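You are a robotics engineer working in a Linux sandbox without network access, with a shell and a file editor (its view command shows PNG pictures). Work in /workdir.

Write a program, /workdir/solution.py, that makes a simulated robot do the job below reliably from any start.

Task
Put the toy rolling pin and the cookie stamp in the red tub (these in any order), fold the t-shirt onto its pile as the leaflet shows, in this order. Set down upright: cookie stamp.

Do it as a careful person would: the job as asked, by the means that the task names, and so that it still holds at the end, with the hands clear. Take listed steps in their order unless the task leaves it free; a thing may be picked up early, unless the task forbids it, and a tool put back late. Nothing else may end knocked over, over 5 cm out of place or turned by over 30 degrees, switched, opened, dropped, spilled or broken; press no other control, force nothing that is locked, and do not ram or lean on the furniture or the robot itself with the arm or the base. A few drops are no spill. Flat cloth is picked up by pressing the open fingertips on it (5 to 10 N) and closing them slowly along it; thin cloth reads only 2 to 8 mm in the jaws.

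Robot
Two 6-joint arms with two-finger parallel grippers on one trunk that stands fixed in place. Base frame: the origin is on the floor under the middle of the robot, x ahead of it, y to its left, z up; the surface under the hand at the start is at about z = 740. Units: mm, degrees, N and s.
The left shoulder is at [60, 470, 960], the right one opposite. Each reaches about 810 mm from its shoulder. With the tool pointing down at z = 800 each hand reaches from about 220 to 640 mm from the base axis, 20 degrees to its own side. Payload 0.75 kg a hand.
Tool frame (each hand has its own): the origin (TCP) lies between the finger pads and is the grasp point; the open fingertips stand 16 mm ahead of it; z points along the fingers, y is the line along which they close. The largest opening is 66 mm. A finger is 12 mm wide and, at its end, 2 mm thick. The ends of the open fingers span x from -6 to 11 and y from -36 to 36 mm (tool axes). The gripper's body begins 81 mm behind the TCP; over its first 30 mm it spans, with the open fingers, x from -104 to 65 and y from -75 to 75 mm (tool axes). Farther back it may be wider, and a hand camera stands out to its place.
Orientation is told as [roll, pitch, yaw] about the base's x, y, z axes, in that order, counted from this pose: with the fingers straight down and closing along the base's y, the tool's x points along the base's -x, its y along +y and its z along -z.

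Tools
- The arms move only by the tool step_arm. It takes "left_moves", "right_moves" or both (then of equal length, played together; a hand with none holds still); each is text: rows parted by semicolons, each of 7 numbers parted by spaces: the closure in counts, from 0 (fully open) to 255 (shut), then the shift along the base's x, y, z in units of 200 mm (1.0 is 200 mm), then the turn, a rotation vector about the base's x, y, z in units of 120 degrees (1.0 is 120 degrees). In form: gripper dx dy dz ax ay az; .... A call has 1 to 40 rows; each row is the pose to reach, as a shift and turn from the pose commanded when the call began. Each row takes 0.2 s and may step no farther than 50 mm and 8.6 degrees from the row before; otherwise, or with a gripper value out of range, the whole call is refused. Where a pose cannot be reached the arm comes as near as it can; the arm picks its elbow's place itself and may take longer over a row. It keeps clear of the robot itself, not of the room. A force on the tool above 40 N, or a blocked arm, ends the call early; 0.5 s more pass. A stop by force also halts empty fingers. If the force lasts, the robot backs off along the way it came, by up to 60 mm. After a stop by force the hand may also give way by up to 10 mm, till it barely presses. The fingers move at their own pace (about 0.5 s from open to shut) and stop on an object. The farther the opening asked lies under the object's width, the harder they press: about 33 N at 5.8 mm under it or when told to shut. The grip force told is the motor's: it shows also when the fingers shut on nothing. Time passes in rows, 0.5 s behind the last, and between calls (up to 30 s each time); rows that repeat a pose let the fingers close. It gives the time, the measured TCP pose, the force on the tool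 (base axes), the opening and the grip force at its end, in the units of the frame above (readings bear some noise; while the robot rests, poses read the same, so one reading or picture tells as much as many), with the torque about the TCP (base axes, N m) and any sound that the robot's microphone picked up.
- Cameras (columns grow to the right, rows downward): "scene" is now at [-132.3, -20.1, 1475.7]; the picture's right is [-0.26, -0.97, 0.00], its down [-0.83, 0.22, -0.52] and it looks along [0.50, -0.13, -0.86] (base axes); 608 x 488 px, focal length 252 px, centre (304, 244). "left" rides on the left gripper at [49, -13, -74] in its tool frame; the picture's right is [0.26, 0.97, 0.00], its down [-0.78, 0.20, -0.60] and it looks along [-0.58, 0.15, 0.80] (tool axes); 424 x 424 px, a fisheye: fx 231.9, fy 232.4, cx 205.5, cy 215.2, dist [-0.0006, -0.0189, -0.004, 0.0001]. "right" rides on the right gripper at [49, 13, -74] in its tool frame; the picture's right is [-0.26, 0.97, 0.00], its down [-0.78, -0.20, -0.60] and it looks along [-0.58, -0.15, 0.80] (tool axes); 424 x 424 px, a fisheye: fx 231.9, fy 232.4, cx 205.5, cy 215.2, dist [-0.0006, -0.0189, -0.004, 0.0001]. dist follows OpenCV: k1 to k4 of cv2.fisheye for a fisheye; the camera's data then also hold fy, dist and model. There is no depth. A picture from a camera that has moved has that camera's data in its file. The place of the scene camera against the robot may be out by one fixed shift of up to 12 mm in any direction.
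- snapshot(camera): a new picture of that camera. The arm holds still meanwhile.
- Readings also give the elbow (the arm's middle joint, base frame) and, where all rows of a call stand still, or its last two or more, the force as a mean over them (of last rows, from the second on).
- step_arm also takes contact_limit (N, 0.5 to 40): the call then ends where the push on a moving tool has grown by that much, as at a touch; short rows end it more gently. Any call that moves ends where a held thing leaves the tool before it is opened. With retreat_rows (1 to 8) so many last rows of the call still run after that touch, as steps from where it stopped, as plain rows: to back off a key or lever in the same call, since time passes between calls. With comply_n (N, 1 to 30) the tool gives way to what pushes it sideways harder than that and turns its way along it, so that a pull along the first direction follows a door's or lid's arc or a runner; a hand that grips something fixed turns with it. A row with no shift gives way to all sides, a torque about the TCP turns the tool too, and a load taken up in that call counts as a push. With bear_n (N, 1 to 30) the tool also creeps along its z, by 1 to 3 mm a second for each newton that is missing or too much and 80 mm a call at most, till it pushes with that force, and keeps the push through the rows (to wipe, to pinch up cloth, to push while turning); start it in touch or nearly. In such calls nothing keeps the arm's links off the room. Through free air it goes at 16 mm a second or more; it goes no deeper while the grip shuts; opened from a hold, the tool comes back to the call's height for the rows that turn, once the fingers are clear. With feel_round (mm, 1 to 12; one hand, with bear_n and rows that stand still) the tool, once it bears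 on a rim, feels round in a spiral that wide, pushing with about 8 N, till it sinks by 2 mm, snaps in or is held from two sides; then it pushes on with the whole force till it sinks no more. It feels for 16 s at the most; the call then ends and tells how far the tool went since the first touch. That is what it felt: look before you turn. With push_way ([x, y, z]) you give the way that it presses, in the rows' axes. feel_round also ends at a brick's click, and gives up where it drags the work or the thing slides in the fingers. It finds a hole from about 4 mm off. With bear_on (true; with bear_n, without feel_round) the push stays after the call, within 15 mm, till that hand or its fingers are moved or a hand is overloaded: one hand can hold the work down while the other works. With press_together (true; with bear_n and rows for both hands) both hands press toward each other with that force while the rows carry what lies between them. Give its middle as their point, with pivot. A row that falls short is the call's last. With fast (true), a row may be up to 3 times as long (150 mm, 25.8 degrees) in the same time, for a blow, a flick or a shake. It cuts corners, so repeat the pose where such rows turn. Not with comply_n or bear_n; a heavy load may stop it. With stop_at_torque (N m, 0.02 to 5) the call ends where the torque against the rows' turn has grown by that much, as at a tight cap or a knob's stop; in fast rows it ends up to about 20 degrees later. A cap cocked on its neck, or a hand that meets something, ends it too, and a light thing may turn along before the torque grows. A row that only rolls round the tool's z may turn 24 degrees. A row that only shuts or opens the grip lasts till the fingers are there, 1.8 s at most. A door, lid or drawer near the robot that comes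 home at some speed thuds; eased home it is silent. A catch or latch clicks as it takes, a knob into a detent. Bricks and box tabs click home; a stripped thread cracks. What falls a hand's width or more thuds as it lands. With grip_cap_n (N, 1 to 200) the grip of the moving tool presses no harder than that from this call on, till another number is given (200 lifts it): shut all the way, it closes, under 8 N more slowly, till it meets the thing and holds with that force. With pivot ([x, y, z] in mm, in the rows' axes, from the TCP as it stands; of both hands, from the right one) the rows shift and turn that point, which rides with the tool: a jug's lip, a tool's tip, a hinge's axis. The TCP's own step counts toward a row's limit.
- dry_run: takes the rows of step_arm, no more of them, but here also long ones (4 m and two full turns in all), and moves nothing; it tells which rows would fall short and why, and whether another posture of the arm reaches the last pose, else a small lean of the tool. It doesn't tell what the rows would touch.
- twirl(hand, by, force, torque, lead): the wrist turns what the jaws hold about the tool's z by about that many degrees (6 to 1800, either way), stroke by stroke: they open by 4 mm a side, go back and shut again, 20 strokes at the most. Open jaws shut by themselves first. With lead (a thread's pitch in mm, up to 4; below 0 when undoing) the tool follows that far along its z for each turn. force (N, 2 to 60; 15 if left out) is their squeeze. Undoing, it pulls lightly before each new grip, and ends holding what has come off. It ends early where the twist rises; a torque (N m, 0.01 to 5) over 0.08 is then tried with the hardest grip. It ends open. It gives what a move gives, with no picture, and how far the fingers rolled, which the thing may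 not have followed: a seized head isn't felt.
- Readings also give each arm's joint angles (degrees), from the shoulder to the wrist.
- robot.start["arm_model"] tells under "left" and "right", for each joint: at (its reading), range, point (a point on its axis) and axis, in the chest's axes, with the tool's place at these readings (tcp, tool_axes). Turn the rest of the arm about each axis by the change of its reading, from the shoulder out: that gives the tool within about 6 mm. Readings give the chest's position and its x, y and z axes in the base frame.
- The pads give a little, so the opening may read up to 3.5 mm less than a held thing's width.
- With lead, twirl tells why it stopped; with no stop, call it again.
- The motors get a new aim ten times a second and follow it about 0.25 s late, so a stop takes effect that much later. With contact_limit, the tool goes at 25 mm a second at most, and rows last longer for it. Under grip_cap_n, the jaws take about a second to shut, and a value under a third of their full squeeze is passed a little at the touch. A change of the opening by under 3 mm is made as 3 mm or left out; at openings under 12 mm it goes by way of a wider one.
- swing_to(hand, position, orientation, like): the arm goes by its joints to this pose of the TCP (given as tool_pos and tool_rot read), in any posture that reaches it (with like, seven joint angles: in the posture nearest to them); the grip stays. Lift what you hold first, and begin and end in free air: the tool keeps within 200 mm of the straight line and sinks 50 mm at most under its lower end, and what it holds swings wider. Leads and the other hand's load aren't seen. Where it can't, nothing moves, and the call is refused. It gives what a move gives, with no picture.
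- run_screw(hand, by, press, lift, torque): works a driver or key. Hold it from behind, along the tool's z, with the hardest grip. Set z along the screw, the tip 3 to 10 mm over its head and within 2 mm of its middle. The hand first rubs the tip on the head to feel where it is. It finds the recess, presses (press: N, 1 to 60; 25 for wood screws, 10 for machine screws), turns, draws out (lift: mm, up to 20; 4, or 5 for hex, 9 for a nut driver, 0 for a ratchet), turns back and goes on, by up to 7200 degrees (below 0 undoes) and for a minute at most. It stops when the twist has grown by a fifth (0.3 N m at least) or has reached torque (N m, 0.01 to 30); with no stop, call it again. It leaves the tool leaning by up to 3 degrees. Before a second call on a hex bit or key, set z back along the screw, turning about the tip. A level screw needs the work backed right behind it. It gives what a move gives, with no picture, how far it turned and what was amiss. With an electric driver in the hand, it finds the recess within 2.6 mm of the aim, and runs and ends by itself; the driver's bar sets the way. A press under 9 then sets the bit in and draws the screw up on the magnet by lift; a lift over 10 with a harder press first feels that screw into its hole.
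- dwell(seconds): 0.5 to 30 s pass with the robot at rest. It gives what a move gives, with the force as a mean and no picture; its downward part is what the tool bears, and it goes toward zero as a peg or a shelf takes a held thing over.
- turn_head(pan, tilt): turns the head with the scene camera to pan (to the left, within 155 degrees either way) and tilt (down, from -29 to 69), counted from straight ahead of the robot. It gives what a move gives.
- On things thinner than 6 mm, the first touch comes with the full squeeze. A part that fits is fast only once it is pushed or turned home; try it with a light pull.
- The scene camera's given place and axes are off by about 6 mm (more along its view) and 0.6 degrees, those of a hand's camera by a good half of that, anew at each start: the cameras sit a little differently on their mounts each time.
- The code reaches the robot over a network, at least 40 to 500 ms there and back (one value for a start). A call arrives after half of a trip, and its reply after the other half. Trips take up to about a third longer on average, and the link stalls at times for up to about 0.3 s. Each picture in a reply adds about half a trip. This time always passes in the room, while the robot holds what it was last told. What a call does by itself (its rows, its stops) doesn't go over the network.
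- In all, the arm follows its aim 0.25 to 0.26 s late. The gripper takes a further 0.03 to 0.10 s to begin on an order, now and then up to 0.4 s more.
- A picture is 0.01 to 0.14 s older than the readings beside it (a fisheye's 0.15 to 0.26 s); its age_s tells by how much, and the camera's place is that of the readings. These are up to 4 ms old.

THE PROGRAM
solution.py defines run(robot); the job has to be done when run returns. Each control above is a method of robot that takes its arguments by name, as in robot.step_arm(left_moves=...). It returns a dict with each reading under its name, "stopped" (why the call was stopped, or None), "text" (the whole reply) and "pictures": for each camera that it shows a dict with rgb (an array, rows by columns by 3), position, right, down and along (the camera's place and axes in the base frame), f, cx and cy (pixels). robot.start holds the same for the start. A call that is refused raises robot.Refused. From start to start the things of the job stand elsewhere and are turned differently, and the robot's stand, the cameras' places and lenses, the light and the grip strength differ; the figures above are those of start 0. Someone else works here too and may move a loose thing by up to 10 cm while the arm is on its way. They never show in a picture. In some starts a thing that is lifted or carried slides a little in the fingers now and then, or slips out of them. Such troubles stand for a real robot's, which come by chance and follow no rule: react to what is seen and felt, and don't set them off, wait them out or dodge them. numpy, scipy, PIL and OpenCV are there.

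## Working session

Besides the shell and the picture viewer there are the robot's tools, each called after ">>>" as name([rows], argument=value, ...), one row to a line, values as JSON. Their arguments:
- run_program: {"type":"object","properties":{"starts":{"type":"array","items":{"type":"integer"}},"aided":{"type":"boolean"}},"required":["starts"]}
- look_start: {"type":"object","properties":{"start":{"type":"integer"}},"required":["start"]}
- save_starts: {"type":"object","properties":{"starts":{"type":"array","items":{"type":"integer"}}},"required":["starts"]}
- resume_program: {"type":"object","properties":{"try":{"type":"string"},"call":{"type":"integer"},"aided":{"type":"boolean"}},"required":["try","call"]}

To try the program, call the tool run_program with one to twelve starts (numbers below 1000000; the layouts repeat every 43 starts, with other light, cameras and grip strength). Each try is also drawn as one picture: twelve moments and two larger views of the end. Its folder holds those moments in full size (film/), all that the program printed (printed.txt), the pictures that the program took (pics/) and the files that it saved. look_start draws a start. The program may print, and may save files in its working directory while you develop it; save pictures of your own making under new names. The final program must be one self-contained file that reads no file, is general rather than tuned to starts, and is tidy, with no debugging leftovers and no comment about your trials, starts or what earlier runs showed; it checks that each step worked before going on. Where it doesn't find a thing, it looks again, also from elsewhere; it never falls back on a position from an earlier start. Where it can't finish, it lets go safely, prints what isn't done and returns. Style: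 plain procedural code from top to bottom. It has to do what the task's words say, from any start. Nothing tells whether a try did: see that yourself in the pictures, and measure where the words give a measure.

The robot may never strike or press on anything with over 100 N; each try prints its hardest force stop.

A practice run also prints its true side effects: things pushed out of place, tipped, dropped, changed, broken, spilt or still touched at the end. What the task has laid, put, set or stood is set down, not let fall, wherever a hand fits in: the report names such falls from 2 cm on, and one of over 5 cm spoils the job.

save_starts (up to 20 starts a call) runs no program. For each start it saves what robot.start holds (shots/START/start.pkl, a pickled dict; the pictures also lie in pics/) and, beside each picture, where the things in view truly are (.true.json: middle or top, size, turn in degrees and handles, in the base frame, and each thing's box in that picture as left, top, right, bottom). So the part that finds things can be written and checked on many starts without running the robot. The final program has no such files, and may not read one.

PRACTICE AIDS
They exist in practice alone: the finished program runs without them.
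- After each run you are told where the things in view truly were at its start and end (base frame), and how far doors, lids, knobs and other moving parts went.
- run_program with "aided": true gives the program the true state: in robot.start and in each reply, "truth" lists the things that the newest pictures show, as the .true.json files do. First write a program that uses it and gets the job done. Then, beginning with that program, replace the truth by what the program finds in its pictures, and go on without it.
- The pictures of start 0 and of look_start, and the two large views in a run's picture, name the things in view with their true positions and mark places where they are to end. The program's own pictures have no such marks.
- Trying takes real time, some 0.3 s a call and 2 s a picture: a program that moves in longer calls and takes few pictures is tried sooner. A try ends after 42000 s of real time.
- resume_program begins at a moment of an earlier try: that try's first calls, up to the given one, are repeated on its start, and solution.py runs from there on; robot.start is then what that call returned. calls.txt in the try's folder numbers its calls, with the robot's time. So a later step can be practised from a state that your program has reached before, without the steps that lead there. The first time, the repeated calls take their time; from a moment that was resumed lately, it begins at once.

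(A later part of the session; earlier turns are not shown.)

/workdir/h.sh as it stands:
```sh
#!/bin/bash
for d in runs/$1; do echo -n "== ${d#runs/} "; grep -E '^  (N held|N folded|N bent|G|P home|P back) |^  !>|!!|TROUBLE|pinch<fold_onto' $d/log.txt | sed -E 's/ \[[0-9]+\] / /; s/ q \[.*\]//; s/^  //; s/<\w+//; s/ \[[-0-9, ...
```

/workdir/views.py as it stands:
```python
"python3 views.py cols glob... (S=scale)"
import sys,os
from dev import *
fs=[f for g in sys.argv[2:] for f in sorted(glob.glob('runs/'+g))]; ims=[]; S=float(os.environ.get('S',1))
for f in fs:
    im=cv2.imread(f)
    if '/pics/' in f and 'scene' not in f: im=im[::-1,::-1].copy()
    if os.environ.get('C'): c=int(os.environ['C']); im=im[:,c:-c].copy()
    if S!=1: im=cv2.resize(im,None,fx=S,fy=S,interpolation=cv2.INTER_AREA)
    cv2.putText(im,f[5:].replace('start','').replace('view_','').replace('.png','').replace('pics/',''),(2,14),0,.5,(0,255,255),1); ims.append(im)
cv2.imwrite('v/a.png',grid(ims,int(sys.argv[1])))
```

>>> run_program(starts=[0,21,1,9,16,19,3,11,26,15,10,13], aided=true)

```text
start 0: the program ran to its end; ended at 245 s after 119 calls; force stops 0; side effects: none; picture: runs/045_start0/film.png
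truly, at the start (base frame, mm): toy rolling pin middle [337.0, 117.0, 756.0], turned -70.0 degrees; kid tub top [505.0, 110.0, 744.0], turned -90.0 degrees; cookie stamp middle [446.0, -34.0, 771.0], turned -109.0 degrees; teal t-shirt middle [505.0, -239.0, 742.0], its own corners (two of the hem, then the upper outer ends) [[287.0, -107.0, 742.0], [314.0, -407.0, 743.0], [626.0, -460.0, 743.0], [586.0, -1.0, 743.0]], the middle of its top edge [684.0, -224.0, 742.0], 100% lying open; red tub middle [505.0, 110.0, 762.0], turned -90.0 degrees; hexagon cake middle [345.0, 510.0, 758.0], turned -90.0 degrees
truly, at the end (base frame, mm): toy rolling pin middle [508.0, 99.0, 760.0], turned 5.0 degrees; kid tub top [505.0, 110.0, 744.0], turned -90.0 degrees; cookie stamp middle [439.0, 128.0, 775.0], turned -100.0 degrees; teal t-shirt middle [424.0, -576.0, 793.0], its own corners (two of the hem, then the upper outer ends) [[510.0, -480.0, 777.0], [522.0, -595.0, 791.0], [477.0, -573.0, 788.0], [458.0, -631.0, 804.0]], the middle of its top edge [517.0, -555.0, 789.0], 29% lying open; hexagon cake middle [345.0, 510.0, 758.0], turned -90.0 degrees; folded yellow t-shirt middle [427.0, -568.0, 770.0], turned -76.0 degrees; folded pink t-shirt middle [432.0, -567.0, 750.0], turned -77.0 degrees; hexagon cake middle [345.0, 600.0, 758.0], turned -90.0 degrees; jam tart middle [365.0, -815.0, 750.0], turned -90.0 degrees; birthday candle middle [474.0, 570.0, 775.0], turned -90.0 degrees; low wooden block middle [450.0, 620.0, 753.0], turned -90.0 degrees; chocolate brownie middle [455.0, -815.0, 751.0], turned -95.0 degrees; honey bun middle [365.0, -900.0, 752.0], turned -90.0 degrees; cake square middle [455.0, -900.0, 752.0], turned -86.0 degrees
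truly, parts that move: white pastry box inner wall turns from 90 (shut) to 0 (open) degrees: 0 at the start, 0 to 0 on the way, 0 at the end; white pastry box wall top turns from 90 (shut) to 0 (open) degrees: -0 at the start, -0 to -0 on the way, -0 at the end

start 21: the program ran to its end; ended at 337 s after 147 calls; force stops 0; side effects: none; picture: runs/045_start21/film.png
truly, at the start (base frame, mm): toy rolling pin middle [382.0, 135.0, 756.0], turned -76.0 degrees; kid tub top [555.0, 110.0, 744.0], turned -90.0 degrees; cookie stamp middle [438.0, 4.0, 771.0], turned -82.0 degrees; teal t-shirt middle [555.0, -239.0, 742.0], its own corners (two of the hem, then the upper outer ends) [[337.0, -107.0, 742.0], [364.0, -407.0, 743.0], [676.0, -460.0, 743.0], [636.0, -1.0, 743.0]], the middle of its top edge [734.0, -224.0, 742.0], 100% lying open; red tub middle [555.0, 110.0, 762.0], turned -90.0 degrees
truly, at the end (base frame, mm): toy rolling pin middle [567.0, 94.0, 760.0], turned 2.0 degrees; kid tub top [555.0, 110.0, 744.0], turned -90.0 degrees; cookie stamp middle [500.0, 131.0, 775.0], turned -70.0 degrees; teal t-shirt middle [470.0, -583.0, 795.0], its own corners (two of the hem, then the upper outer ends) [[568.0, -587.0, 791.0], [506.0, -677.0, 789.0], [524.0, -596.0, 786.0], [485.0, -658.0, 803.0]], the middle of its top edge [567.0, -607.0, 785.0], 28% lying open; hexagon cake middle [395.0, 510.0, 758.0], turned -90.0 degrees; folded yellow t-shirt middle [488.0, -591.0, 770.0], turned -110.0 degrees; hexagon cake middle [395.0, 600.0, 758.0], turned -90.0 degrees; folded pink t-shirt middle [489.0, -597.0, 750.0], turned -110.0 degrees; jam tart middle [415.0, -815.0, 750.0], turned -90.0 degrees; low wooden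 block middle [500.0, 620.0, 753.0], turned -90.0 degrees; chocolate brownie middle [505.0, -815.0, 751.0], turned -95.0 degrees; honey bun middle [415.0, -900.0, 752.0], turned -90.0 degrees; cake square middle [505.0, -900.0, 752.0], turned -86.0 degrees
truly, parts that move: white pastry box inner wall turns from 90 (shut) to 0 (open) degrees: 0 at the start, 0 to 0 on the way, 0 at the end; white pastry box wall top turns from 90 (shut) to 0 (open) degrees: -0 at the start, -0 to -0 on the way, -0 at the end; white pastry box front wall turns from 90 (shut) to 0 (open) degrees: -0 at the start, -0 to -0 on the way, -0 at the end

start 1: the program ran to its end; ended at 270 s after 130 calls; force stops 0; side effects: none; picture: runs/045_start1/film.png
truly, at the start (base frame, mm): toy rolling pin middle [272.0, 189.0, 756.0], turned -98.0 degrees; kid tub top [455.0, 260.0, 744.0], turned -90.0 degrees; cookie stamp middle [387.0, 145.0, 771.0], turned -105.0 degrees; teal t-shirt middle [455.0, -90.0, 742.0], its own corners (two of the hem, then the upper outer ends) [[237.0, 43.0, 742.0], [264.0, -257.0, 743.0], [576.0, -310.0, 743.0], [536.0, 149.0, 743.0]], the middle of its top edge [634.0, -74.0, 742.0], 100% lying open; red tub middle [455.0, 260.0, 762.0], turned -90.0 degrees
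truly, at the end (base frame, mm): toy rolling pin middle [459.0, 246.0, 760.0], turned 6.0 degrees; kid tub top [457.0, 259.0, 744.0], turned -90.0 degrees; cookie stamp middle [391.0, 281.0, 775.0], turned -91.0 degrees; teal t-shirt middle [378.0, -451.0, 797.0], its own corners (two of the hem, then the upper outer ends) [[458.0, -423.0, 785.0], [437.0, -502.0, 797.0], [418.0, -436.0, 796.0], [435.0, -498.0, 816.0]], the middle of its top edge [468.0, -455.0, 787.0], 25% lying open; jam tart middle [315.0, -665.0, 750.0], turned -90.0 degrees; chocolate brownie middle [405.0, -665.0, 751.0], turned -95.0 degrees; honey bun middle [315.0, -750.0, 752.0], turned -90.0 degrees; cake square middle [405.0, -750.0, 752.0], turned -86.0 degrees; folded yellow t-shirt middle [390.0, -448.0, 770.0], turned -83.0 degrees; folded pink t-shirt middle [394.0, -448.0, 750.0], turned -83.0 degrees; hexagon cake middle [295.0, 660.0, 758.0], turned -90.0 degrees; red tub middle [457.0, 259.0, 762.0], turned -90.0 degrees; white pastry box inner wall middle [390.0, -852.0, 741.0], turned to 0.0 degrees (shut 90.0, open 0.0); white pastry box wall top middle [390.0, -879.0, 741.0], turned to -0.0 degrees (shut 90.0, open 0.0); white pastry box right front ear middle [284.0, -906.0, 741.0], turned to -0.0 degrees (shut 90.0, open 0.0); birthday candle middle [424.0, 720.0, 775.0], turned -90.0 degrees
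truly, parts that move: white pastry box inner wall turns from 90 (shut) to 0 (open) degrees: 0 at the start, 0 to 0 on the way, 0 at the end; white pastry box wall top turns from 90 (shut) to 0 (open) degrees: -0 at the start, -0 to -0 on the way, -0 at the end; white pastry box right front ear turns from 90 (shut) to 0 (open) degrees: -0 at the start, -0 to -0 on the way, -0 at the end; white pastry box front wall turns from 90 (shut) to 0 (open) degrees: -0 at the start, -0 to -0 on the way, -0 at the end

start 9: the program ran to its end; ended at 237 s after 122 calls; force stops 0; side effects: none; picture: runs/045_start9/film.png
truly, at the start (base frame, mm): toy rolling pin middle [283.0, 204.0, 756.0], turned -87.0 degrees; kid tub top [455.0, 260.0, 744.0], turned -90.0 degrees; cookie stamp middle [396.0, 107.0, 771.0], turned -99.0 degrees; teal t-shirt middle [455.0, -90.0, 742.0], its own corners (two of the hem, then the upper outer ends) [[237.0, 43.0, 742.0], [264.0, -257.0, 743.0], [576.0, -310.0, 743.0], [536.0, 149.0, 743.0]], the middle of its top edge [634.0, -74.0, 742.0], 100% lying open; red tub middle [455.0, 260.0, 762.0], turned -90.0 degrees
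truly, at the end (base frame, mm): toy rolling pin middle [461.0, 249.0, 760.0], turned 6.0 degrees; kid tub top [455.0, 260.0, 744.0], turned -90.0 degrees; cookie stamp middle [397.0, 278.0, 775.0], turned -83.0 degrees; teal t-shirt middle [369.0, -427.0, 795.0], its own corners (two of the hem, then the upper outer ends) [[449.0, -430.0, 791.0], [440.0, -493.0, 794.0], [414.0, -469.0, 793.0], [401.0, -484.0, 803.0]], the middle of its top edge [465.0, -418.0, 793.0], 29% lying open; jam tart middle [315.0, -665.0, 750.0], turned -90.0 degrees; chocolate brownie middle [405.0, -665.0, 751.0], turned -95.0 degrees; honey bun middle [315.0, -750.0, 752.0], turned -90.0 degrees; cake square middle [405.0, -750.0, 752.0], turned -86.0 degrees; folded yellow t-shirt middle [375.0, -423.0, 770.0], turned -99.0 degrees; folded pink t-shirt middle [377.0, -427.0, 750.0], turned -100.0 degrees; hexagon cake middle [295.0, 660.0, 758.0], turned -90.0 degrees; red tub middle [455.0, 260.0, 762.0], turned -90.0 degrees; white pastry box inner wall middle [390.0, -852.0, 741.0], turned to 0.0 degrees (shut 90.0, open 0.0); white pastry box wall top middle [390.0, -879.0, 741.0], turned to -0.0 degrees (shut 90.0, open 0.0); t-shirt leaflet middle [629.0, -558.0, 873.0], turned -89.0 degrees; white pastry box right front ear middle [284.0, -906.0, 741.0], turned to -0.0 degrees (shut 90.0, open 0.0)
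truly, parts that move: white pastry box inner wall turns from 90 (shut) to 0 (open) degrees: 0 at the start, 0 to 0 on the way, 0 at the end; white pastry box wall top turns from 90 (shut) to 0 (open) degrees: -0 at the start, -0 to -0 on the way, -0 at the end; white pastry box right front ear turns from 90 (shut) to 0 (open) degrees: -0 at the start, -0 to -0 on the way, -0 at the end; white pastry box front wall turns from 90 (shut) to 0 (open) degrees: -0 at the start, -0 to -0 on the way, -0 at the end

start 16: the program ran to its end; ended at 273 s after 128 calls; force stops 1, the hardest at 44 N; side effects: none; picture: runs/045_start16/film.png
truly, at the start (base frame, mm): toy rolling pin middle [282.0, 118.0, 756.0], turned -81.0 degrees; kid tub top [455.0, 160.0, 744.0], turned -90.0 degrees; cookie stamp middle [383.0, 33.0, 771.0], turned -99.0 degrees; teal t-shirt middle [455.0, -190.0, 742.0], its own corners (two of the hem, then the upper outer ends) [[237.0, -57.0, 742.0], [264.0, -357.0, 743.0], [576.0, -410.0, 743.0], [536.0, 49.0, 743.0]], the middle of its top edge [634.0, -174.0, 742.0], 100% lying open; red tub middle [455.0, 160.0, 762.0], turned -90.0 degrees
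truly, at the end (base frame, mm): toy rolling pin middle [454.0, 141.0, 760.0], turned 5.0 degrees; kid tub top [447.0, 154.0, 744.0], turned -89.0 degrees; cookie stamp middle [375.0, 174.0, 775.0], turned -78.0 degrees; teal t-shirt middle [361.0, -531.0, 796.0], its own corners (two of the hem, then the upper outer ends) [[443.0, -547.0, 792.0], [422.0, -573.0, 792.0], [404.0, -528.0, 796.0], [382.0, -599.0, 807.0]], the middle of its top edge [437.0, -584.0, 782.0], 26% lying open; folded yellow t-shirt middle [378.0, -547.0, 770.0], turned -118.0 degrees; folded pink t-shirt middle [376.0, -554.0, 750.0], turned -118.0 degrees; hexagon cake middle [295.0, 560.0, 758.0], turned -90.0 degrees; jam tart middle [315.0, -765.0, 750.0], turned -90.0 degrees; chocolate brownie middle [405.0, -765.0, 751.0], turned -95.0 degrees; hexagon cake middle [295.0, 650.0, 758.0], turned -90.0 degrees; honey bun middle [315.0, -850.0, 752.0], turned -90.0 degrees; cake square middle [405.0, -850.0, 752.0], turned -86.0 degrees; low wooden block middle [400.0, 670.0, 753.0], turned -90.0 degrees; t-shirt leaflet middle [647.0, -669.0, 873.0], turned -84.0 degrees; red tub middle [447.0, 154.0, 762.0], turned -89.0 degrees; white pastry box inner wall middle [390.0, -952.0, 741.0], turned to 0.0 degrees (shut 90.0, open 0.0)
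truly, parts that move: white pastry box inner wall turns from 90 (shut) to 0 (open) degrees: 0 at the start, 0 to 0 on the way, 0 at the end; white pastry box wall top turns from 90 (shut) to 0 (open) degrees: -0 at the start, -0 to -0 on the way, -0 at the end

start 19: the program ran to its end; ended at 311 s after 134 calls; force stops 0; side effects: none; picture: runs/045_start19/film.png
truly, at the start (base frame, mm): toy rolling pin middle [284.0, 159.0, 756.0], turned -68.0 degrees; kid tub top [455.0, 160.0, 744.0], turned -90.0 degrees; cookie stamp middle [306.0, -7.0, 771.0], turned -73.0 degrees; teal t-shirt middle [455.0, -190.0, 742.0], its own corners (two of the hem, then the upper outer ends) [[237.0, -57.0, 742.0], [264.0, -357.0, 743.0], [576.0, -410.0, 743.0], [536.0, 49.0, 743.0]], the middle of its top edge [634.0, -174.0, 742.0], 100% lying open; red tub middle [455.0, 160.0, 762.0], turned -90.0 degrees
truly, at the end (base frame, mm): toy rolling pin middle [459.0, 153.0, 760.0], turned 4.0 degrees; kid tub top [453.0, 161.0, 744.0], turned -90.0 degrees; cookie stamp middle [391.0, 178.0, 775.0], turned -51.0 degrees; teal t-shirt middle [367.0, -542.0, 796.0], its own corners (two of the hem, then the upper outer ends) [[426.0, -478.0, 785.0], [458.0, -545.0, 802.0], [395.0, -522.0, 794.0], [426.0, -583.0, 803.0]], the middle of its top edge [452.0, -494.0, 784.0], 26% lying open; folded yellow t-shirt middle [382.0, -550.0, 770.0], turned -68.0 degrees; folded pink t-shirt middle [386.0, -547.0, 750.0], turned -68.0 degrees; hexagon cake middle [295.0, 560.0, 758.0], turned -90.0 degrees; jam tart middle [315.0, -765.0, 750.0], turned -90.0 degrees; chocolate brownie middle [405.0, -765.0, 751.0], turned -95.0 degrees; birthday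 candle middle [424.0, 620.0, 775.0], turned -90.0 degrees; hexagon cake middle [295.0, 650.0, 758.0], turned -90.0 degrees; honey bun middle [315.0, -850.0, 752.0], turned -90.0 degrees; cake square middle [405.0, -850.0, 752.0], turned -86.0 degrees; birthday candle middle [424.0, 670.0, 775.0], turned -90.0 degrees; low wooden block middle [400.0, 670.0, 753.0], turned -90.0 degrees; t-shirt leaflet middle [668.0, -669.0, 873.0], turned -89.0 degrees
truly, parts that move: white pastry box inner wall turns from 90 (shut) to 0 (open) degrees: 0 at the start, 0 to 0 on the way, 0 at the end; white pastry box wall top turns from 90 (shut) to 0 (open) degrees: -0 at the start, -0 to -0 on the way, -0 at the end

start 3: the program ran to its end; ended at 343 s after 149 calls; force stops 0; side effects: none; picture: runs/045_start3/film.png
truly, at the start (base frame, mm): toy rolling pin middle [371.0, 156.0, 756.0], turned 79.0 degrees; kid tub top [555.0, 160.0, 744.0], turned -90.0 degrees; cookie stamp middle [440.0, -7.0, 771.0], turned -114.0 degrees; teal t-shirt middle [555.0, -190.0, 742.0], its own corners (two of the hem, then the upper outer ends) [[337.0, -57.0, 742.0], [364.0, -357.0, 743.0], [676.0, -410.0, 743.0], [636.0, 49.0, 743.0]], the middle of its top edge [734.0, -174.0, 742.0], 100% lying open; red tub middle [555.0, 160.0, 762.0], turned -90.0 degrees
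truly, at the end (base frame, mm): toy rolling pin middle [559.0, 140.0, 760.0], turned -176.0 degrees; kid tub top [556.0, 156.0, 744.0], turned -90.0 degrees; cookie stamp middle [492.0, 171.0, 775.0], turned -96.0 degrees; teal t-shirt middle [460.0, -518.0, 795.0], its own corners (two of the hem, then the upper outer ends) [[535.0, -547.0, 788.0], [533.0, -620.0, 787.0], [491.0, -516.0, 794.0], [496.0, -562.0, 805.0]], the middle of its top edge [547.0, -550.0, 797.0], 27% lying open; hexagon cake middle [395.0, 560.0, 758.0], turned -90.0 degrees; folded yellow t-shirt middle [466.0, -513.0, 770.0], turned -106.0 degrees; jam tart middle [415.0, -765.0, 750.0], turned -90.0 degrees; folded pink t-shirt middle [468.0, -518.0, 750.0], turned -105.0 degrees; hexagon cake middle [395.0, 650.0, 758.0], turned -90.0 degrees; chocolate brownie middle [505.0, -765.0, 751.0], turned -95.0 degrees; honey bun middle [415.0, -850.0, 752.0], turned -90.0 degrees; cake square middle [505.0, -850.0, 752.0], turned -86.0 degrees; low wooden block middle [500.0, 670.0, 753.0], turned -90.0 degrees
truly, parts that move: white pastry box inner wall turns from 90 (shut) to 0 (open) degrees: 0 at the start, 0 to 0 on the way, 0 at the end; white pastry box wall top turns from 90 (shut) to 0 (open) degrees: -0 at the start, -0 to -0 on the way, -0 at the end

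start 11: the program ran to its end; ended at 285 s after 137 calls; force stops 0; side effects: none; picture: runs/045_start11/film.png
truly, at the start (base frame, mm): toy rolling pin middle [354.0, 167.0, 756.0], turned -96.0 degrees; kid tub top [555.0, 160.0, 744.0], turned -90.0 degrees; cookie stamp middle [430.0, 37.0, 771.0], turned -104.0 degrees; teal t-shirt middle [555.0, -189.0, 742.0], its own corners (two of the hem, then the upper outer ends) [[337.0, -57.0, 742.0], [364.0, -357.0, 743.0], [676.0, -410.0, 743.0], [635.0, 49.0, 743.0]], the middle of its top edge [734.0, -174.0, 742.0], 100% lying open; red tub middle [555.0, 160.0, 762.0], turned -90.0 degrees
truly, at the end (base frame, mm): toy rolling pin middle [558.0, 146.0, 760.0], turned 5.0 degrees; kid tub top [555.0, 159.0, 744.0], turned -90.0 degrees; cookie stamp middle [488.0, 174.0, 775.0], turned -89.0 degrees; teal t-shirt middle [442.0, -578.0, 796.0], its own corners (two of the hem, then the upper outer ends) [[534.0, -568.0, 803.0], [542.0, -619.0, 794.0], [487.0, -558.0, 801.0], [463.0, -626.0, 809.0]], the middle of its top edge [536.0, -560.0, 807.0], 25% lying open; folded yellow t-shirt middle [451.0, -573.0, 770.0], turned -86.0 degrees; hexagon cake middle [395.0, 560.0, 758.0], turned -90.0 degrees; folded pink t-shirt middle [457.0, -574.0, 750.0], turned -86.0 degrees; jam tart middle [415.0, -765.0, 750.0], turned -90.0 degrees; hexagon cake middle [395.0, 650.0, 758.0], turned -90.0 degrees; chocolate brownie middle [505.0, -765.0, 751.0], turned -95.0 degrees; honey bun middle [415.0, -850.0, 752.0], turned -90.0 degrees; cake square middle [505.0, -850.0, 752.0], turned -86.0 degrees; low wooden block middle [500.0, 670.0, 753.0], turned -90.0 degrees; t-shirt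 leaflet middle [705.0, -652.0, 873.0], turned -90.0 degrees
truly, parts that move: white pastry box inner wall turns from 90 (shut) to 0 (open) degrees: 0 at the start, 0 to 0 on the way, 0 at the end; white pastry box wall top turns from 90 (shut) to 0 (open) degrees: -0 at the start, -0 to -0 on the way, -0 at the end; white pastry box front wall turns from 90 (shut) to 0 (open) degrees: -0 at the start, -0 to -0 on the way, -0 at the end; white pastry box right front ear turns from 90 (shut) to 0 (open) degrees: -0 at the start, -0 to -0 on the way, -0 at the end

start 26: the program ran to its end; ended at 274 s after 124 calls; force stops 0; side effects: none; picture: runs/045_start26/film.png
truly, at the start (base frame, mm): toy rolling pin middle [313.0, 90.0, 756.0], turned -92.0 degrees; kid tub top [505.0, 210.0, 744.0], turned -90.0 degrees; cookie stamp middle [445.0, 102.0, 771.0], turned -78.0 degrees; teal t-shirt middle [505.0, -140.0, 742.0], its own corners (two of the hem, then the upper outer ends) [[287.0, -7.0, 742.0], [314.0, -307.0, 743.0], [626.0, -360.0, 743.0], [586.0, 99.0, 743.0]], the middle of its top edge [684.0, -124.0, 742.0], 100% lying open; red tub middle [505.0, 210.0, 762.0], turned -90.0 degrees
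truly, at the end (base frame, mm): toy rolling pin middle [518.0, 198.0, 760.0], turned 4.0 degrees; kid tub top [505.0, 210.0, 744.0], turned -90.0 degrees; cookie stamp middle [447.0, 230.0, 775.0], turned -67.0 degrees; teal t-shirt middle [393.0, -462.0, 800.0], its own corners (two of the hem, then the upper outer ends) [[472.0, -430.0, 790.0], [453.0, -529.0, 783.0], [447.0, -539.0, 780.0], [371.0, -485.0, 809.0]], the middle of its top edge [465.0, -513.0, 822.0], 25% lying open; jam tart middle [365.0, -715.0, 750.0], turned -90.0 degrees; chocolate brownie middle [455.0, -715.0, 751.0], turned -95.0 degrees; hexagon cake middle [345.0, 610.0, 758.0], turned -90.0 degrees; folded yellow t-shirt middle [413.0, -447.0, 770.0], turned -97.0 degrees; honey bun middle [365.0, -800.0, 752.0], turned -90.0 degrees; folded pink t-shirt middle [418.0, -452.0, 750.0], turned -98.0 degrees; cake square middle [455.0, -800.0, 752.0], turned -86.0 degrees; hexagon cake middle [345.0, 700.0, 758.0], turned -90.0 degrees; t-shirt leaflet middle [648.0, -613.0, 873.0], turned -91.0 degrees; red tub middle [505.0, 210.0, 762.0], turned -90.0 degrees; white pastry box inner wall middle [440.0, -902.0, 741.0], turned to 0.0 degrees (shut 90.0, open 0.0); low wooden block middle [450.0, 720.0, 753.0], turned -90.0 degrees
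truly, parts that move: white pastry box inner wall turns from 90 (shut) to 0 (open) degrees: 0 at the start, 0 to 0 on the way, 0 at the end; white pastry box right front ear turns from 90 (shut) to 0 (open) degrees: -0 at the start, -0 to -0 on the way, -0 at the end; white pastry box wall top turns from 90 (shut) to 0 (open) degrees: -0 at the start, -0 to -0 on the way, -0 at the end; white pastry box front wall turns from 90 (shut) to 0 (open) degrees: -0 at the start, -0 to -0 on the way, -0 at the end

start 15: the program ran to its end; ended at 246 s after 112 calls; force stops 0; side effects: none; picture: runs/045_start15/film.png
truly, at the start (base frame, mm): toy rolling pin middle [323.0, 146.0, 756.0], turned -106.0 degrees; kid tub top [505.0, 210.0, 744.0], turned -90.0 degrees; cookie stamp middle [461.0, 61.0, 771.0], turned -70.0 degrees; teal t-shirt middle [505.0, -140.0, 742.0], its own corners (two of the hem, then the upper outer ends) [[287.0, -7.0, 742.0], [314.0, -307.0, 743.0], [626.0, -360.0, 743.0], [586.0, 99.0, 743.0]], the middle of its top edge [684.0, -124.0, 742.0], 100% lying open; red tub middle [505.0, 210.0, 762.0], turned -90.0 degrees; folded yellow t-shirt middle [399.0, -442.0, 770.0], turned -89.0 degrees; folded pink t-shirt middle [405.0, -437.0, 750.0], turned -91.0 degrees
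truly, at the end (base frame, mm): toy rolling pin middle [513.0, 178.0, 760.0], turned 10.0 degrees; kid tub top [507.0, 204.0, 744.0], turned -90.0 degrees; cookie stamp middle [443.0, 217.0, 775.0], turned -59.0 degrees; teal t-shirt middle [390.0, -442.0, 795.0], its own corners (two of the hem, then the upper outer ends) [[499.0, -414.0, 792.0], [475.0, -521.0, 790.0], [423.0, -442.0, 794.0], [438.0, -493.0, 799.0]], the middle of its top edge [486.0, -434.0, 792.0], 27% lying open; jam tart middle [365.0, -715.0, 750.0], turned -90.0 degrees; hexagon cake middle [345.0, 610.0, 758.0], turned -90.0 degrees; chocolate brownie middle [455.0, -715.0, 751.0], turned -95.0 degrees; folded yellow t-shirt middle [402.0, -441.0, 770.0], turned -91.0 degrees; honey bun middle [365.0, -800.0, 752.0], turned -90.0 degrees; folded pink t-shirt middle [407.0, -444.0, 750.0], turned -92.0 degrees; cake square middle [455.0, -800.0, 752.0], turned -86.0 degrees; hexagon cake middle [345.0, 700.0, 758.0], turned -90.0 degrees; red tub middle [507.0, 204.0, 762.0], turned -90.0 degrees; birthday candle middle [474.0, 720.0, 775.0], turned -90.0 degrees; white pastry box inner wall middle [440.0, -902.0, 741.0], turned to 0.0 degrees (shut 90.0, open 0.0); low wooden block middle [450.0, 720.0, 753.0], turned -90.0 degrees
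truly, parts that move: white pastry box inner wall turns from 90 (shut) to 0 (open) degrees: 0 at the start, 0 to 0 on the way, 0 at the end; white pastry box right front ear turns from 90 (shut) to 0 (open) degrees: -0 at the start, -0 to -0 on the way, -0 at the end; white pastry box wall top turns from 90 (shut) to 0 (open) degrees: -0 at the start, -0 to -0 on the way, -0 at the end; white pastry box front wall turns from 90 (shut) to 0 (open) degrees: -0 at the start, -0 to -0 on the way, -0 at the end

start 10: the program ran to its end; ended at 277 s after 133 calls; force stops 0; side effects: none; picture: runs/045_start10/film.png
truly, at the start (base frame, mm): toy rolling pin middle [327.0, 166.0, 756.0], turned 119.0 degrees; kid tub top [505.0, 160.0, 744.0], turned -90.0 degrees; cookie stamp middle [368.0, 19.0, 771.0], turned -51.0 degrees; teal t-shirt middle [505.0, -190.0, 742.0], its own corners (two of the hem, then the upper outer ends) [[287.0, -57.0, 742.0], [314.0, -357.0, 743.0], [626.0, -410.0, 743.0], [586.0, 49.0, 743.0]], the middle of its top edge [684.0, -174.0, 742.0], 100% lying open; red tub middle [505.0, 160.0, 762.0], turned -90.0 degrees
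truly, at the end (base frame, mm): toy rolling pin middle [513.0, 151.0, 760.0], turned -176.0 degrees; kid tub top [505.0, 160.0, 744.0], turned -90.0 degrees; cookie stamp middle [445.0, 178.0, 775.0], turned -32.0 degrees; teal t-shirt middle [410.0, -581.0, 795.0], its own corners (two of the hem, then the upper outer ends) [[504.0, -553.0, 786.0], [501.0, -623.0, 791.0], [446.0, -568.0, 791.0], [456.0, -623.0, 806.0]], the middle of its top edge [505.0, -573.0, 791.0], 27% lying open; folded yellow t-shirt middle [418.0, -585.0, 770.0], turned -90.0 degrees; hexagon cake middle [345.0, 560.0, 758.0], turned -90.0 degrees; folded pink t-shirt middle [424.0, -589.0, 750.0], turned -90.0 degrees; jam tart middle [365.0, -765.0, 750.0], turned -90.0 degrees; chocolate brownie middle [455.0, -765.0, 751.0], turned -95.0 degrees; hexagon cake middle [345.0, 650.0, 758.0], turned -90.0 degrees; honey bun middle [365.0, -850.0, 752.0], turned -90.0 degrees; cake square middle [455.0, -850.0, 752.0], turned -86.0 degrees; low wooden block middle [450.0, 670.0, 753.0], turned -90.0 degrees; red tub middle [505.0, 160.0, 762.0], turned -90.0 degrees; white pastry box inner wall middle [440.0, -952.0, 741.0], turned to 0.0 degrees (shut 90.0, open 0.0); t-shirt leaflet middle [706.0, -704.0, 873.0], turned -86.0 degrees
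truly, parts that move: white pastry box inner wall turns from 90 (shut) to 0 (open) degrees: 0 at the start, 0 to 0 on the way, 0 at the end; white pastry box wall top turns from 90 (shut) to 0 (open) degrees: -0 at the start, -0 to -0 on the way, -0 at the end; white pastry box front wall turns from 90 (shut) to 0 (open) degrees: -0 at the start, -0 to -0 on the way, -0 at the end

start 13: the program ran to its end; ended at 288 s after 138 calls; force stops 0; side effects: none; picture: runs/045_start13/film.png
truly, at the start (base frame, mm): toy rolling pin middle [327.0, 151.0, 756.0], turned 67.0 degrees; kid tub top [505.0, 110.0, 744.0], turned -90.0 degrees; cookie stamp middle [442.0, -51.0, 771.0], turned -58.0 degrees; teal t-shirt middle [505.0, -239.0, 742.0], its own corners (two of the hem, then the upper outer ends) [[287.0, -107.0, 742.0], [314.0, -407.0, 743.0], [626.0, -460.0, 743.0], [586.0, -1.0, 743.0]], the middle of its top edge [684.0, -224.0, 742.0], 100% lying open; red tub middle [505.0, 110.0, 762.0], turned -90.0 degrees; folded yellow t-shirt middle [399.0, -598.0, 770.0], turned -88.0 degrees; folded pink t-shirt middle [405.0, -593.0, 750.0], turned -91.0 degrees
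truly, at the end (base frame, mm): toy rolling pin middle [495.0, 90.0, 760.0], turned -176.0 degrees; kid tub top [501.0, 101.0, 744.0], turned -89.0 degrees; cookie stamp middle [427.0, 116.0, 775.0], turned -49.0 degrees; teal t-shirt middle [399.0, -582.0, 798.0], its own corners (two of the hem, then the upper outer ends) [[496.0, -526.0, 781.0], [461.0, -621.0, 795.0], [438.0, -576.0, 792.0], [441.0, -639.0, 811.0]], the middle of its top edge [489.0, -580.0, 798.0], 25% lying open; folded yellow t-shirt middle [405.0, -591.0, 770.0], turned -89.0 degrees; hexagon cake middle [345.0, 510.0, 758.0], turned -90.0 degrees; folded pink t-shirt middle [411.0, -592.0, 750.0], turned -89.0 degrees; hexagon cake middle [345.0, 600.0, 758.0], turned -90.0 degrees; jam tart middle [365.0, -815.0, 750.0], turned -90.0 degrees; low wooden block middle [450.0, 620.0, 753.0], turned -90.0 degrees; chocolate brownie middle [455.0, -815.0, 751.0], turned -95.0 degrees; honey bun middle [365.0, -900.0, 752.0], turned -90.0 degrees; cake square middle [455.0, -900.0, 752.0], turned -86.0 degrees; t-shirt leaflet middle [683.0, -751.0, 873.0], turned -82.0 degrees
truly, parts that move: white pastry box inner wall turns from 90 (shut) to 0 (open) degrees: 0 at the start, 0 to 0 on the way, 0 at the end; white pastry box wall top turns from 90 (shut) to 0 (open) degrees: -0 at the start, -0 to -0 on the way, -0 at the end
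```

```bash
cd /workdir && ./h.sh '045_*' | sed 's/! near[^]]*\]//g'; S=.8 python3 views.py 6 '045_*/view_4.png'
```

```text
== 045_start0 h 151 159 W -9 162 h 425,-575 16 N bent 6 l 7.7  r 6.1  u [-95,105] l [88,92,99,101] r [-90,-103,-115,-111] hem [[104,63],[85,-49]] neck [91,-9] top 821 b 427,-568 14 
== 045_start1 h 155 173 h 150 148 W -13 153 h 383,-456 9 N bent 0 l 3.7  r 6.2  l 6.2  u [-102,96] l [79,85,89,88] r [-81,-89,-92,-91] hem [[71,17],[40,-59]] neck [77,-16] top 823 b 390,-448 7 
== 045_start10 h 148 163 h 151 162 W -14 162 h 414,-588 1 N bent 0 l 6.5  r 7.8  u [-103,103] l [92,91,95,100] r [-82,-86,-93,-90] hem [[85,33],[83,-38]] neck [87,12] top 822 b 418,-585 0 
== 045_start11 h 144 155 W -15 158 h 454,-583 5 N bent 0 l 7.1  r 4.2  r 6.1  u [-103,107] l [85,83,84,85] r [-81,-85,-96,-97] hem [[82,-3],[88,-53]] neck [86,6] top 832 b 451,-573 4 
== 045_start13 h 148 129 h 144 146 W -4 148 h 399,-598 2 N bent 0 l 6.7  r 6.7  u [-94,105] l [88,97,105,96] r [-74,-73,-73,-70] hem [[93,63],[56,-30]] neck [85,10] top 831 b 405,-591 1 
== 045_start15 h 146 138 h 147 147 W -15 157 h 399,-442 1 N bent 0 l 7.4  r 6.1  u [-107,95] l [81,81,90,94] r [-86,-84,-89,-89] hem [[98,28],[74,-80]] neck [85,8] top 813 b 402,-441 -1 
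== 045_start16 #31 49 set_in_tub l 28.9 !! stopped in row 2 (left hand): the force on the tool passed its limit at 44 N (the readings are from after the stop); the commanded pose is now the measured one h 152 146 W -12 155 h 383,-550 -28 N bent 0 l 7.3  r 6.1  u [-118,81] l [91,91,87,92] r [-70,-73,-75,-78] hem [[57,32],[52,-1]] neck [68,-4] top 816 b 378,-547 -28 
== 045_start19 h 158 149 W -13 155 h 384,-552 23 N bent 0 l 6.1  r 6.8  u [-105,90] l [89,95,99,103] r [-73,-68,-63,-59] hem [[68,49],[72,-24]] neck [87,25] top 818 b 382,-550 22 
== 045_start21 h 156 147 W -14 155 h 495,-591 -22 N bent 14 l 4.2  r 7.8  l 3.1  l 6.3  u [-114,87] l [98,95,93,97] r [-79,-92,-105,-106] hem [[74,30],[47,-75]] neck [80,10] top 834 b 488,-591 -20 
== 045_start26 h 168 107 h 162 153 W -14 163 h 403,-456 -9 N bent 0 l 4.8  r 7.2  l 3.6  l 6.0  u [-105,88] l [96,91,82,53] r [-90,-105,-110,-105] hem [[56,25],[50,-75]] neck [60,-58] top 840 b 413,-447 -7 
== 045_start3 h 144 140 h 142 147 W -15 152 h 469,-518 -18 N bent 0 l 6.9  r 4.4  r 6.0  u [-91,103] l [84,80,86,89] r [-79,-84,-92,-94] hem [[75,-14],[94,-84]] neck [88,-15] top 814 b 466,-513 -16 
== 045_start9 #26 38 set_in_tub l 0.0 !! stopped in row 4 (left hand): the held thing left the tool; the commanded pose is now the measured one h 157 154 W -13 162 h 363,-420 -7 N bent 0 l 5.9  r 7.0  u [-98,101] l [88,88,93,96] r [-89,-99,-101,-99] hem [[75,3],[75,-60]] neck [89,17] top 816 b 375,-423 -9 
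```

View /workdir/v/a.png

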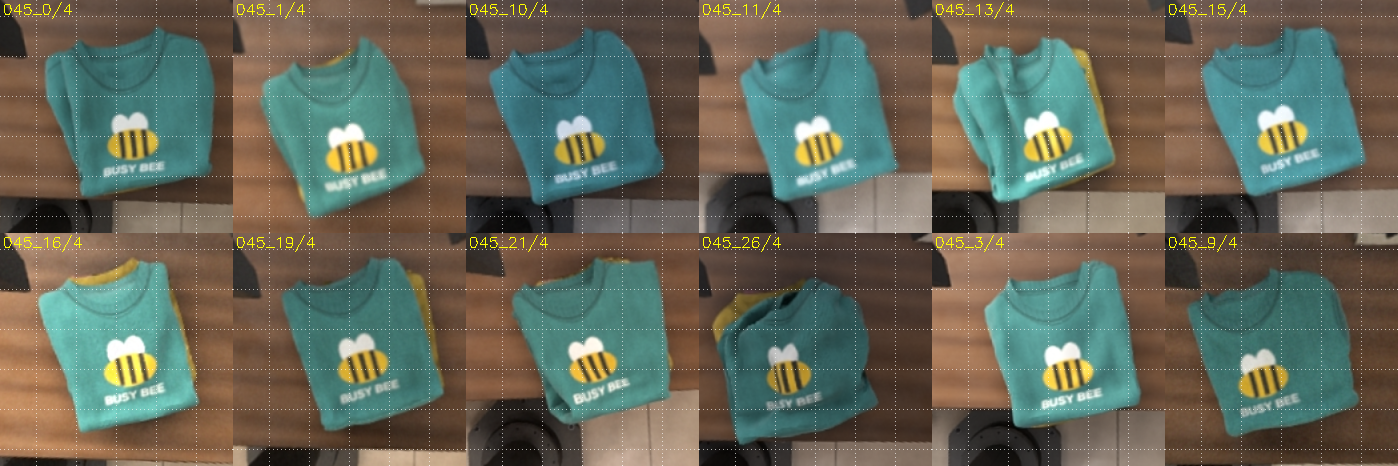

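```bash
cd /workdir && for d in runs/045_*; do echo -n "${d#runs/045_} "; grep -E 'N hang|pinch<fold_sides' $d/log.txt | sed -E 's/.*pinch<fold_sides_in (.) .* w (\S+) .*/\1\2/; s/  N hang //' | grep -vE '^[lr][45][0-9]' | tr '\n' ' '; echo; done | cut -c1-200;  S=.62 python3 views.py 6 '045_*/view_1.png'
```

```text
start0 l3.8 r3.8 [[-12,17,307],[-7,27,158],[300,17,85],[297,43,233]] 
start1 l3.4 r3.4 [[-13,11,300],[-31,7,180],[255,-6,70],[295,41,232]] [[-15,16,300],[-35,7,179],[255,15,67],[297,34,226]] 
start10 l4.0 r3.5 [[-9,7,300],[-35,11,177],[255,0,64],[292,53,230]] [[-13,9,300],[-39,9,177],[252,-2,60],[292,27,219]] 
start11 l3.7 r3.6 [[-18,7,308],[-15,11,159],[288,-18,80],[277,48,235]] 
start13 l3.9 r3.2 [[-11,9,309],[-28,2,165],[272,8,57],[301,52,228]] [[-13,3,303],[-30,-16,165],[266,-6,56],[296,31,220]] 
start15 l3.8 r3.8 [[-18,13,294],[-25,-17,166],[279,-11,75],[296,34,223]] [[-18,18,295],[-25,-4,170],[272,-10,85],[294,24,223]] 
start16 l3.3 r3.6 [[-19,15,314],[-32,1,164],[269,11,64],[296,39,231]] 
start19 l3.4 r4.3 [[-18,2,316],[-27,-19,171],[273,-6,72],[288,18,223]] 
start21 l3.4 r4.0 [[-16,16,301],[-15,15,166],[288,16,87],[286,30,227]] 
start26 l3.2 r2.0 r0.0 r1.6 [[-14,36,312],[-36,-17,162],[251,-52,64],[200,41,267]] [[-11,34,309],[-30,-7,162],[245,-32,73],[201,25,270]] 
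start3 l4.6 r2.3 r4.8 [[-12,21,296],[-24,10,160],[279,4,70],[297,28,234]] [[-9,20,299],[-21,9,163],[275,-4,84],[295,25,244]] 
start9 l3.1 r2.3 r2.7 [[-5,30,305],[-19,14,176],[279,-16,82],[292,57,227]] 
```

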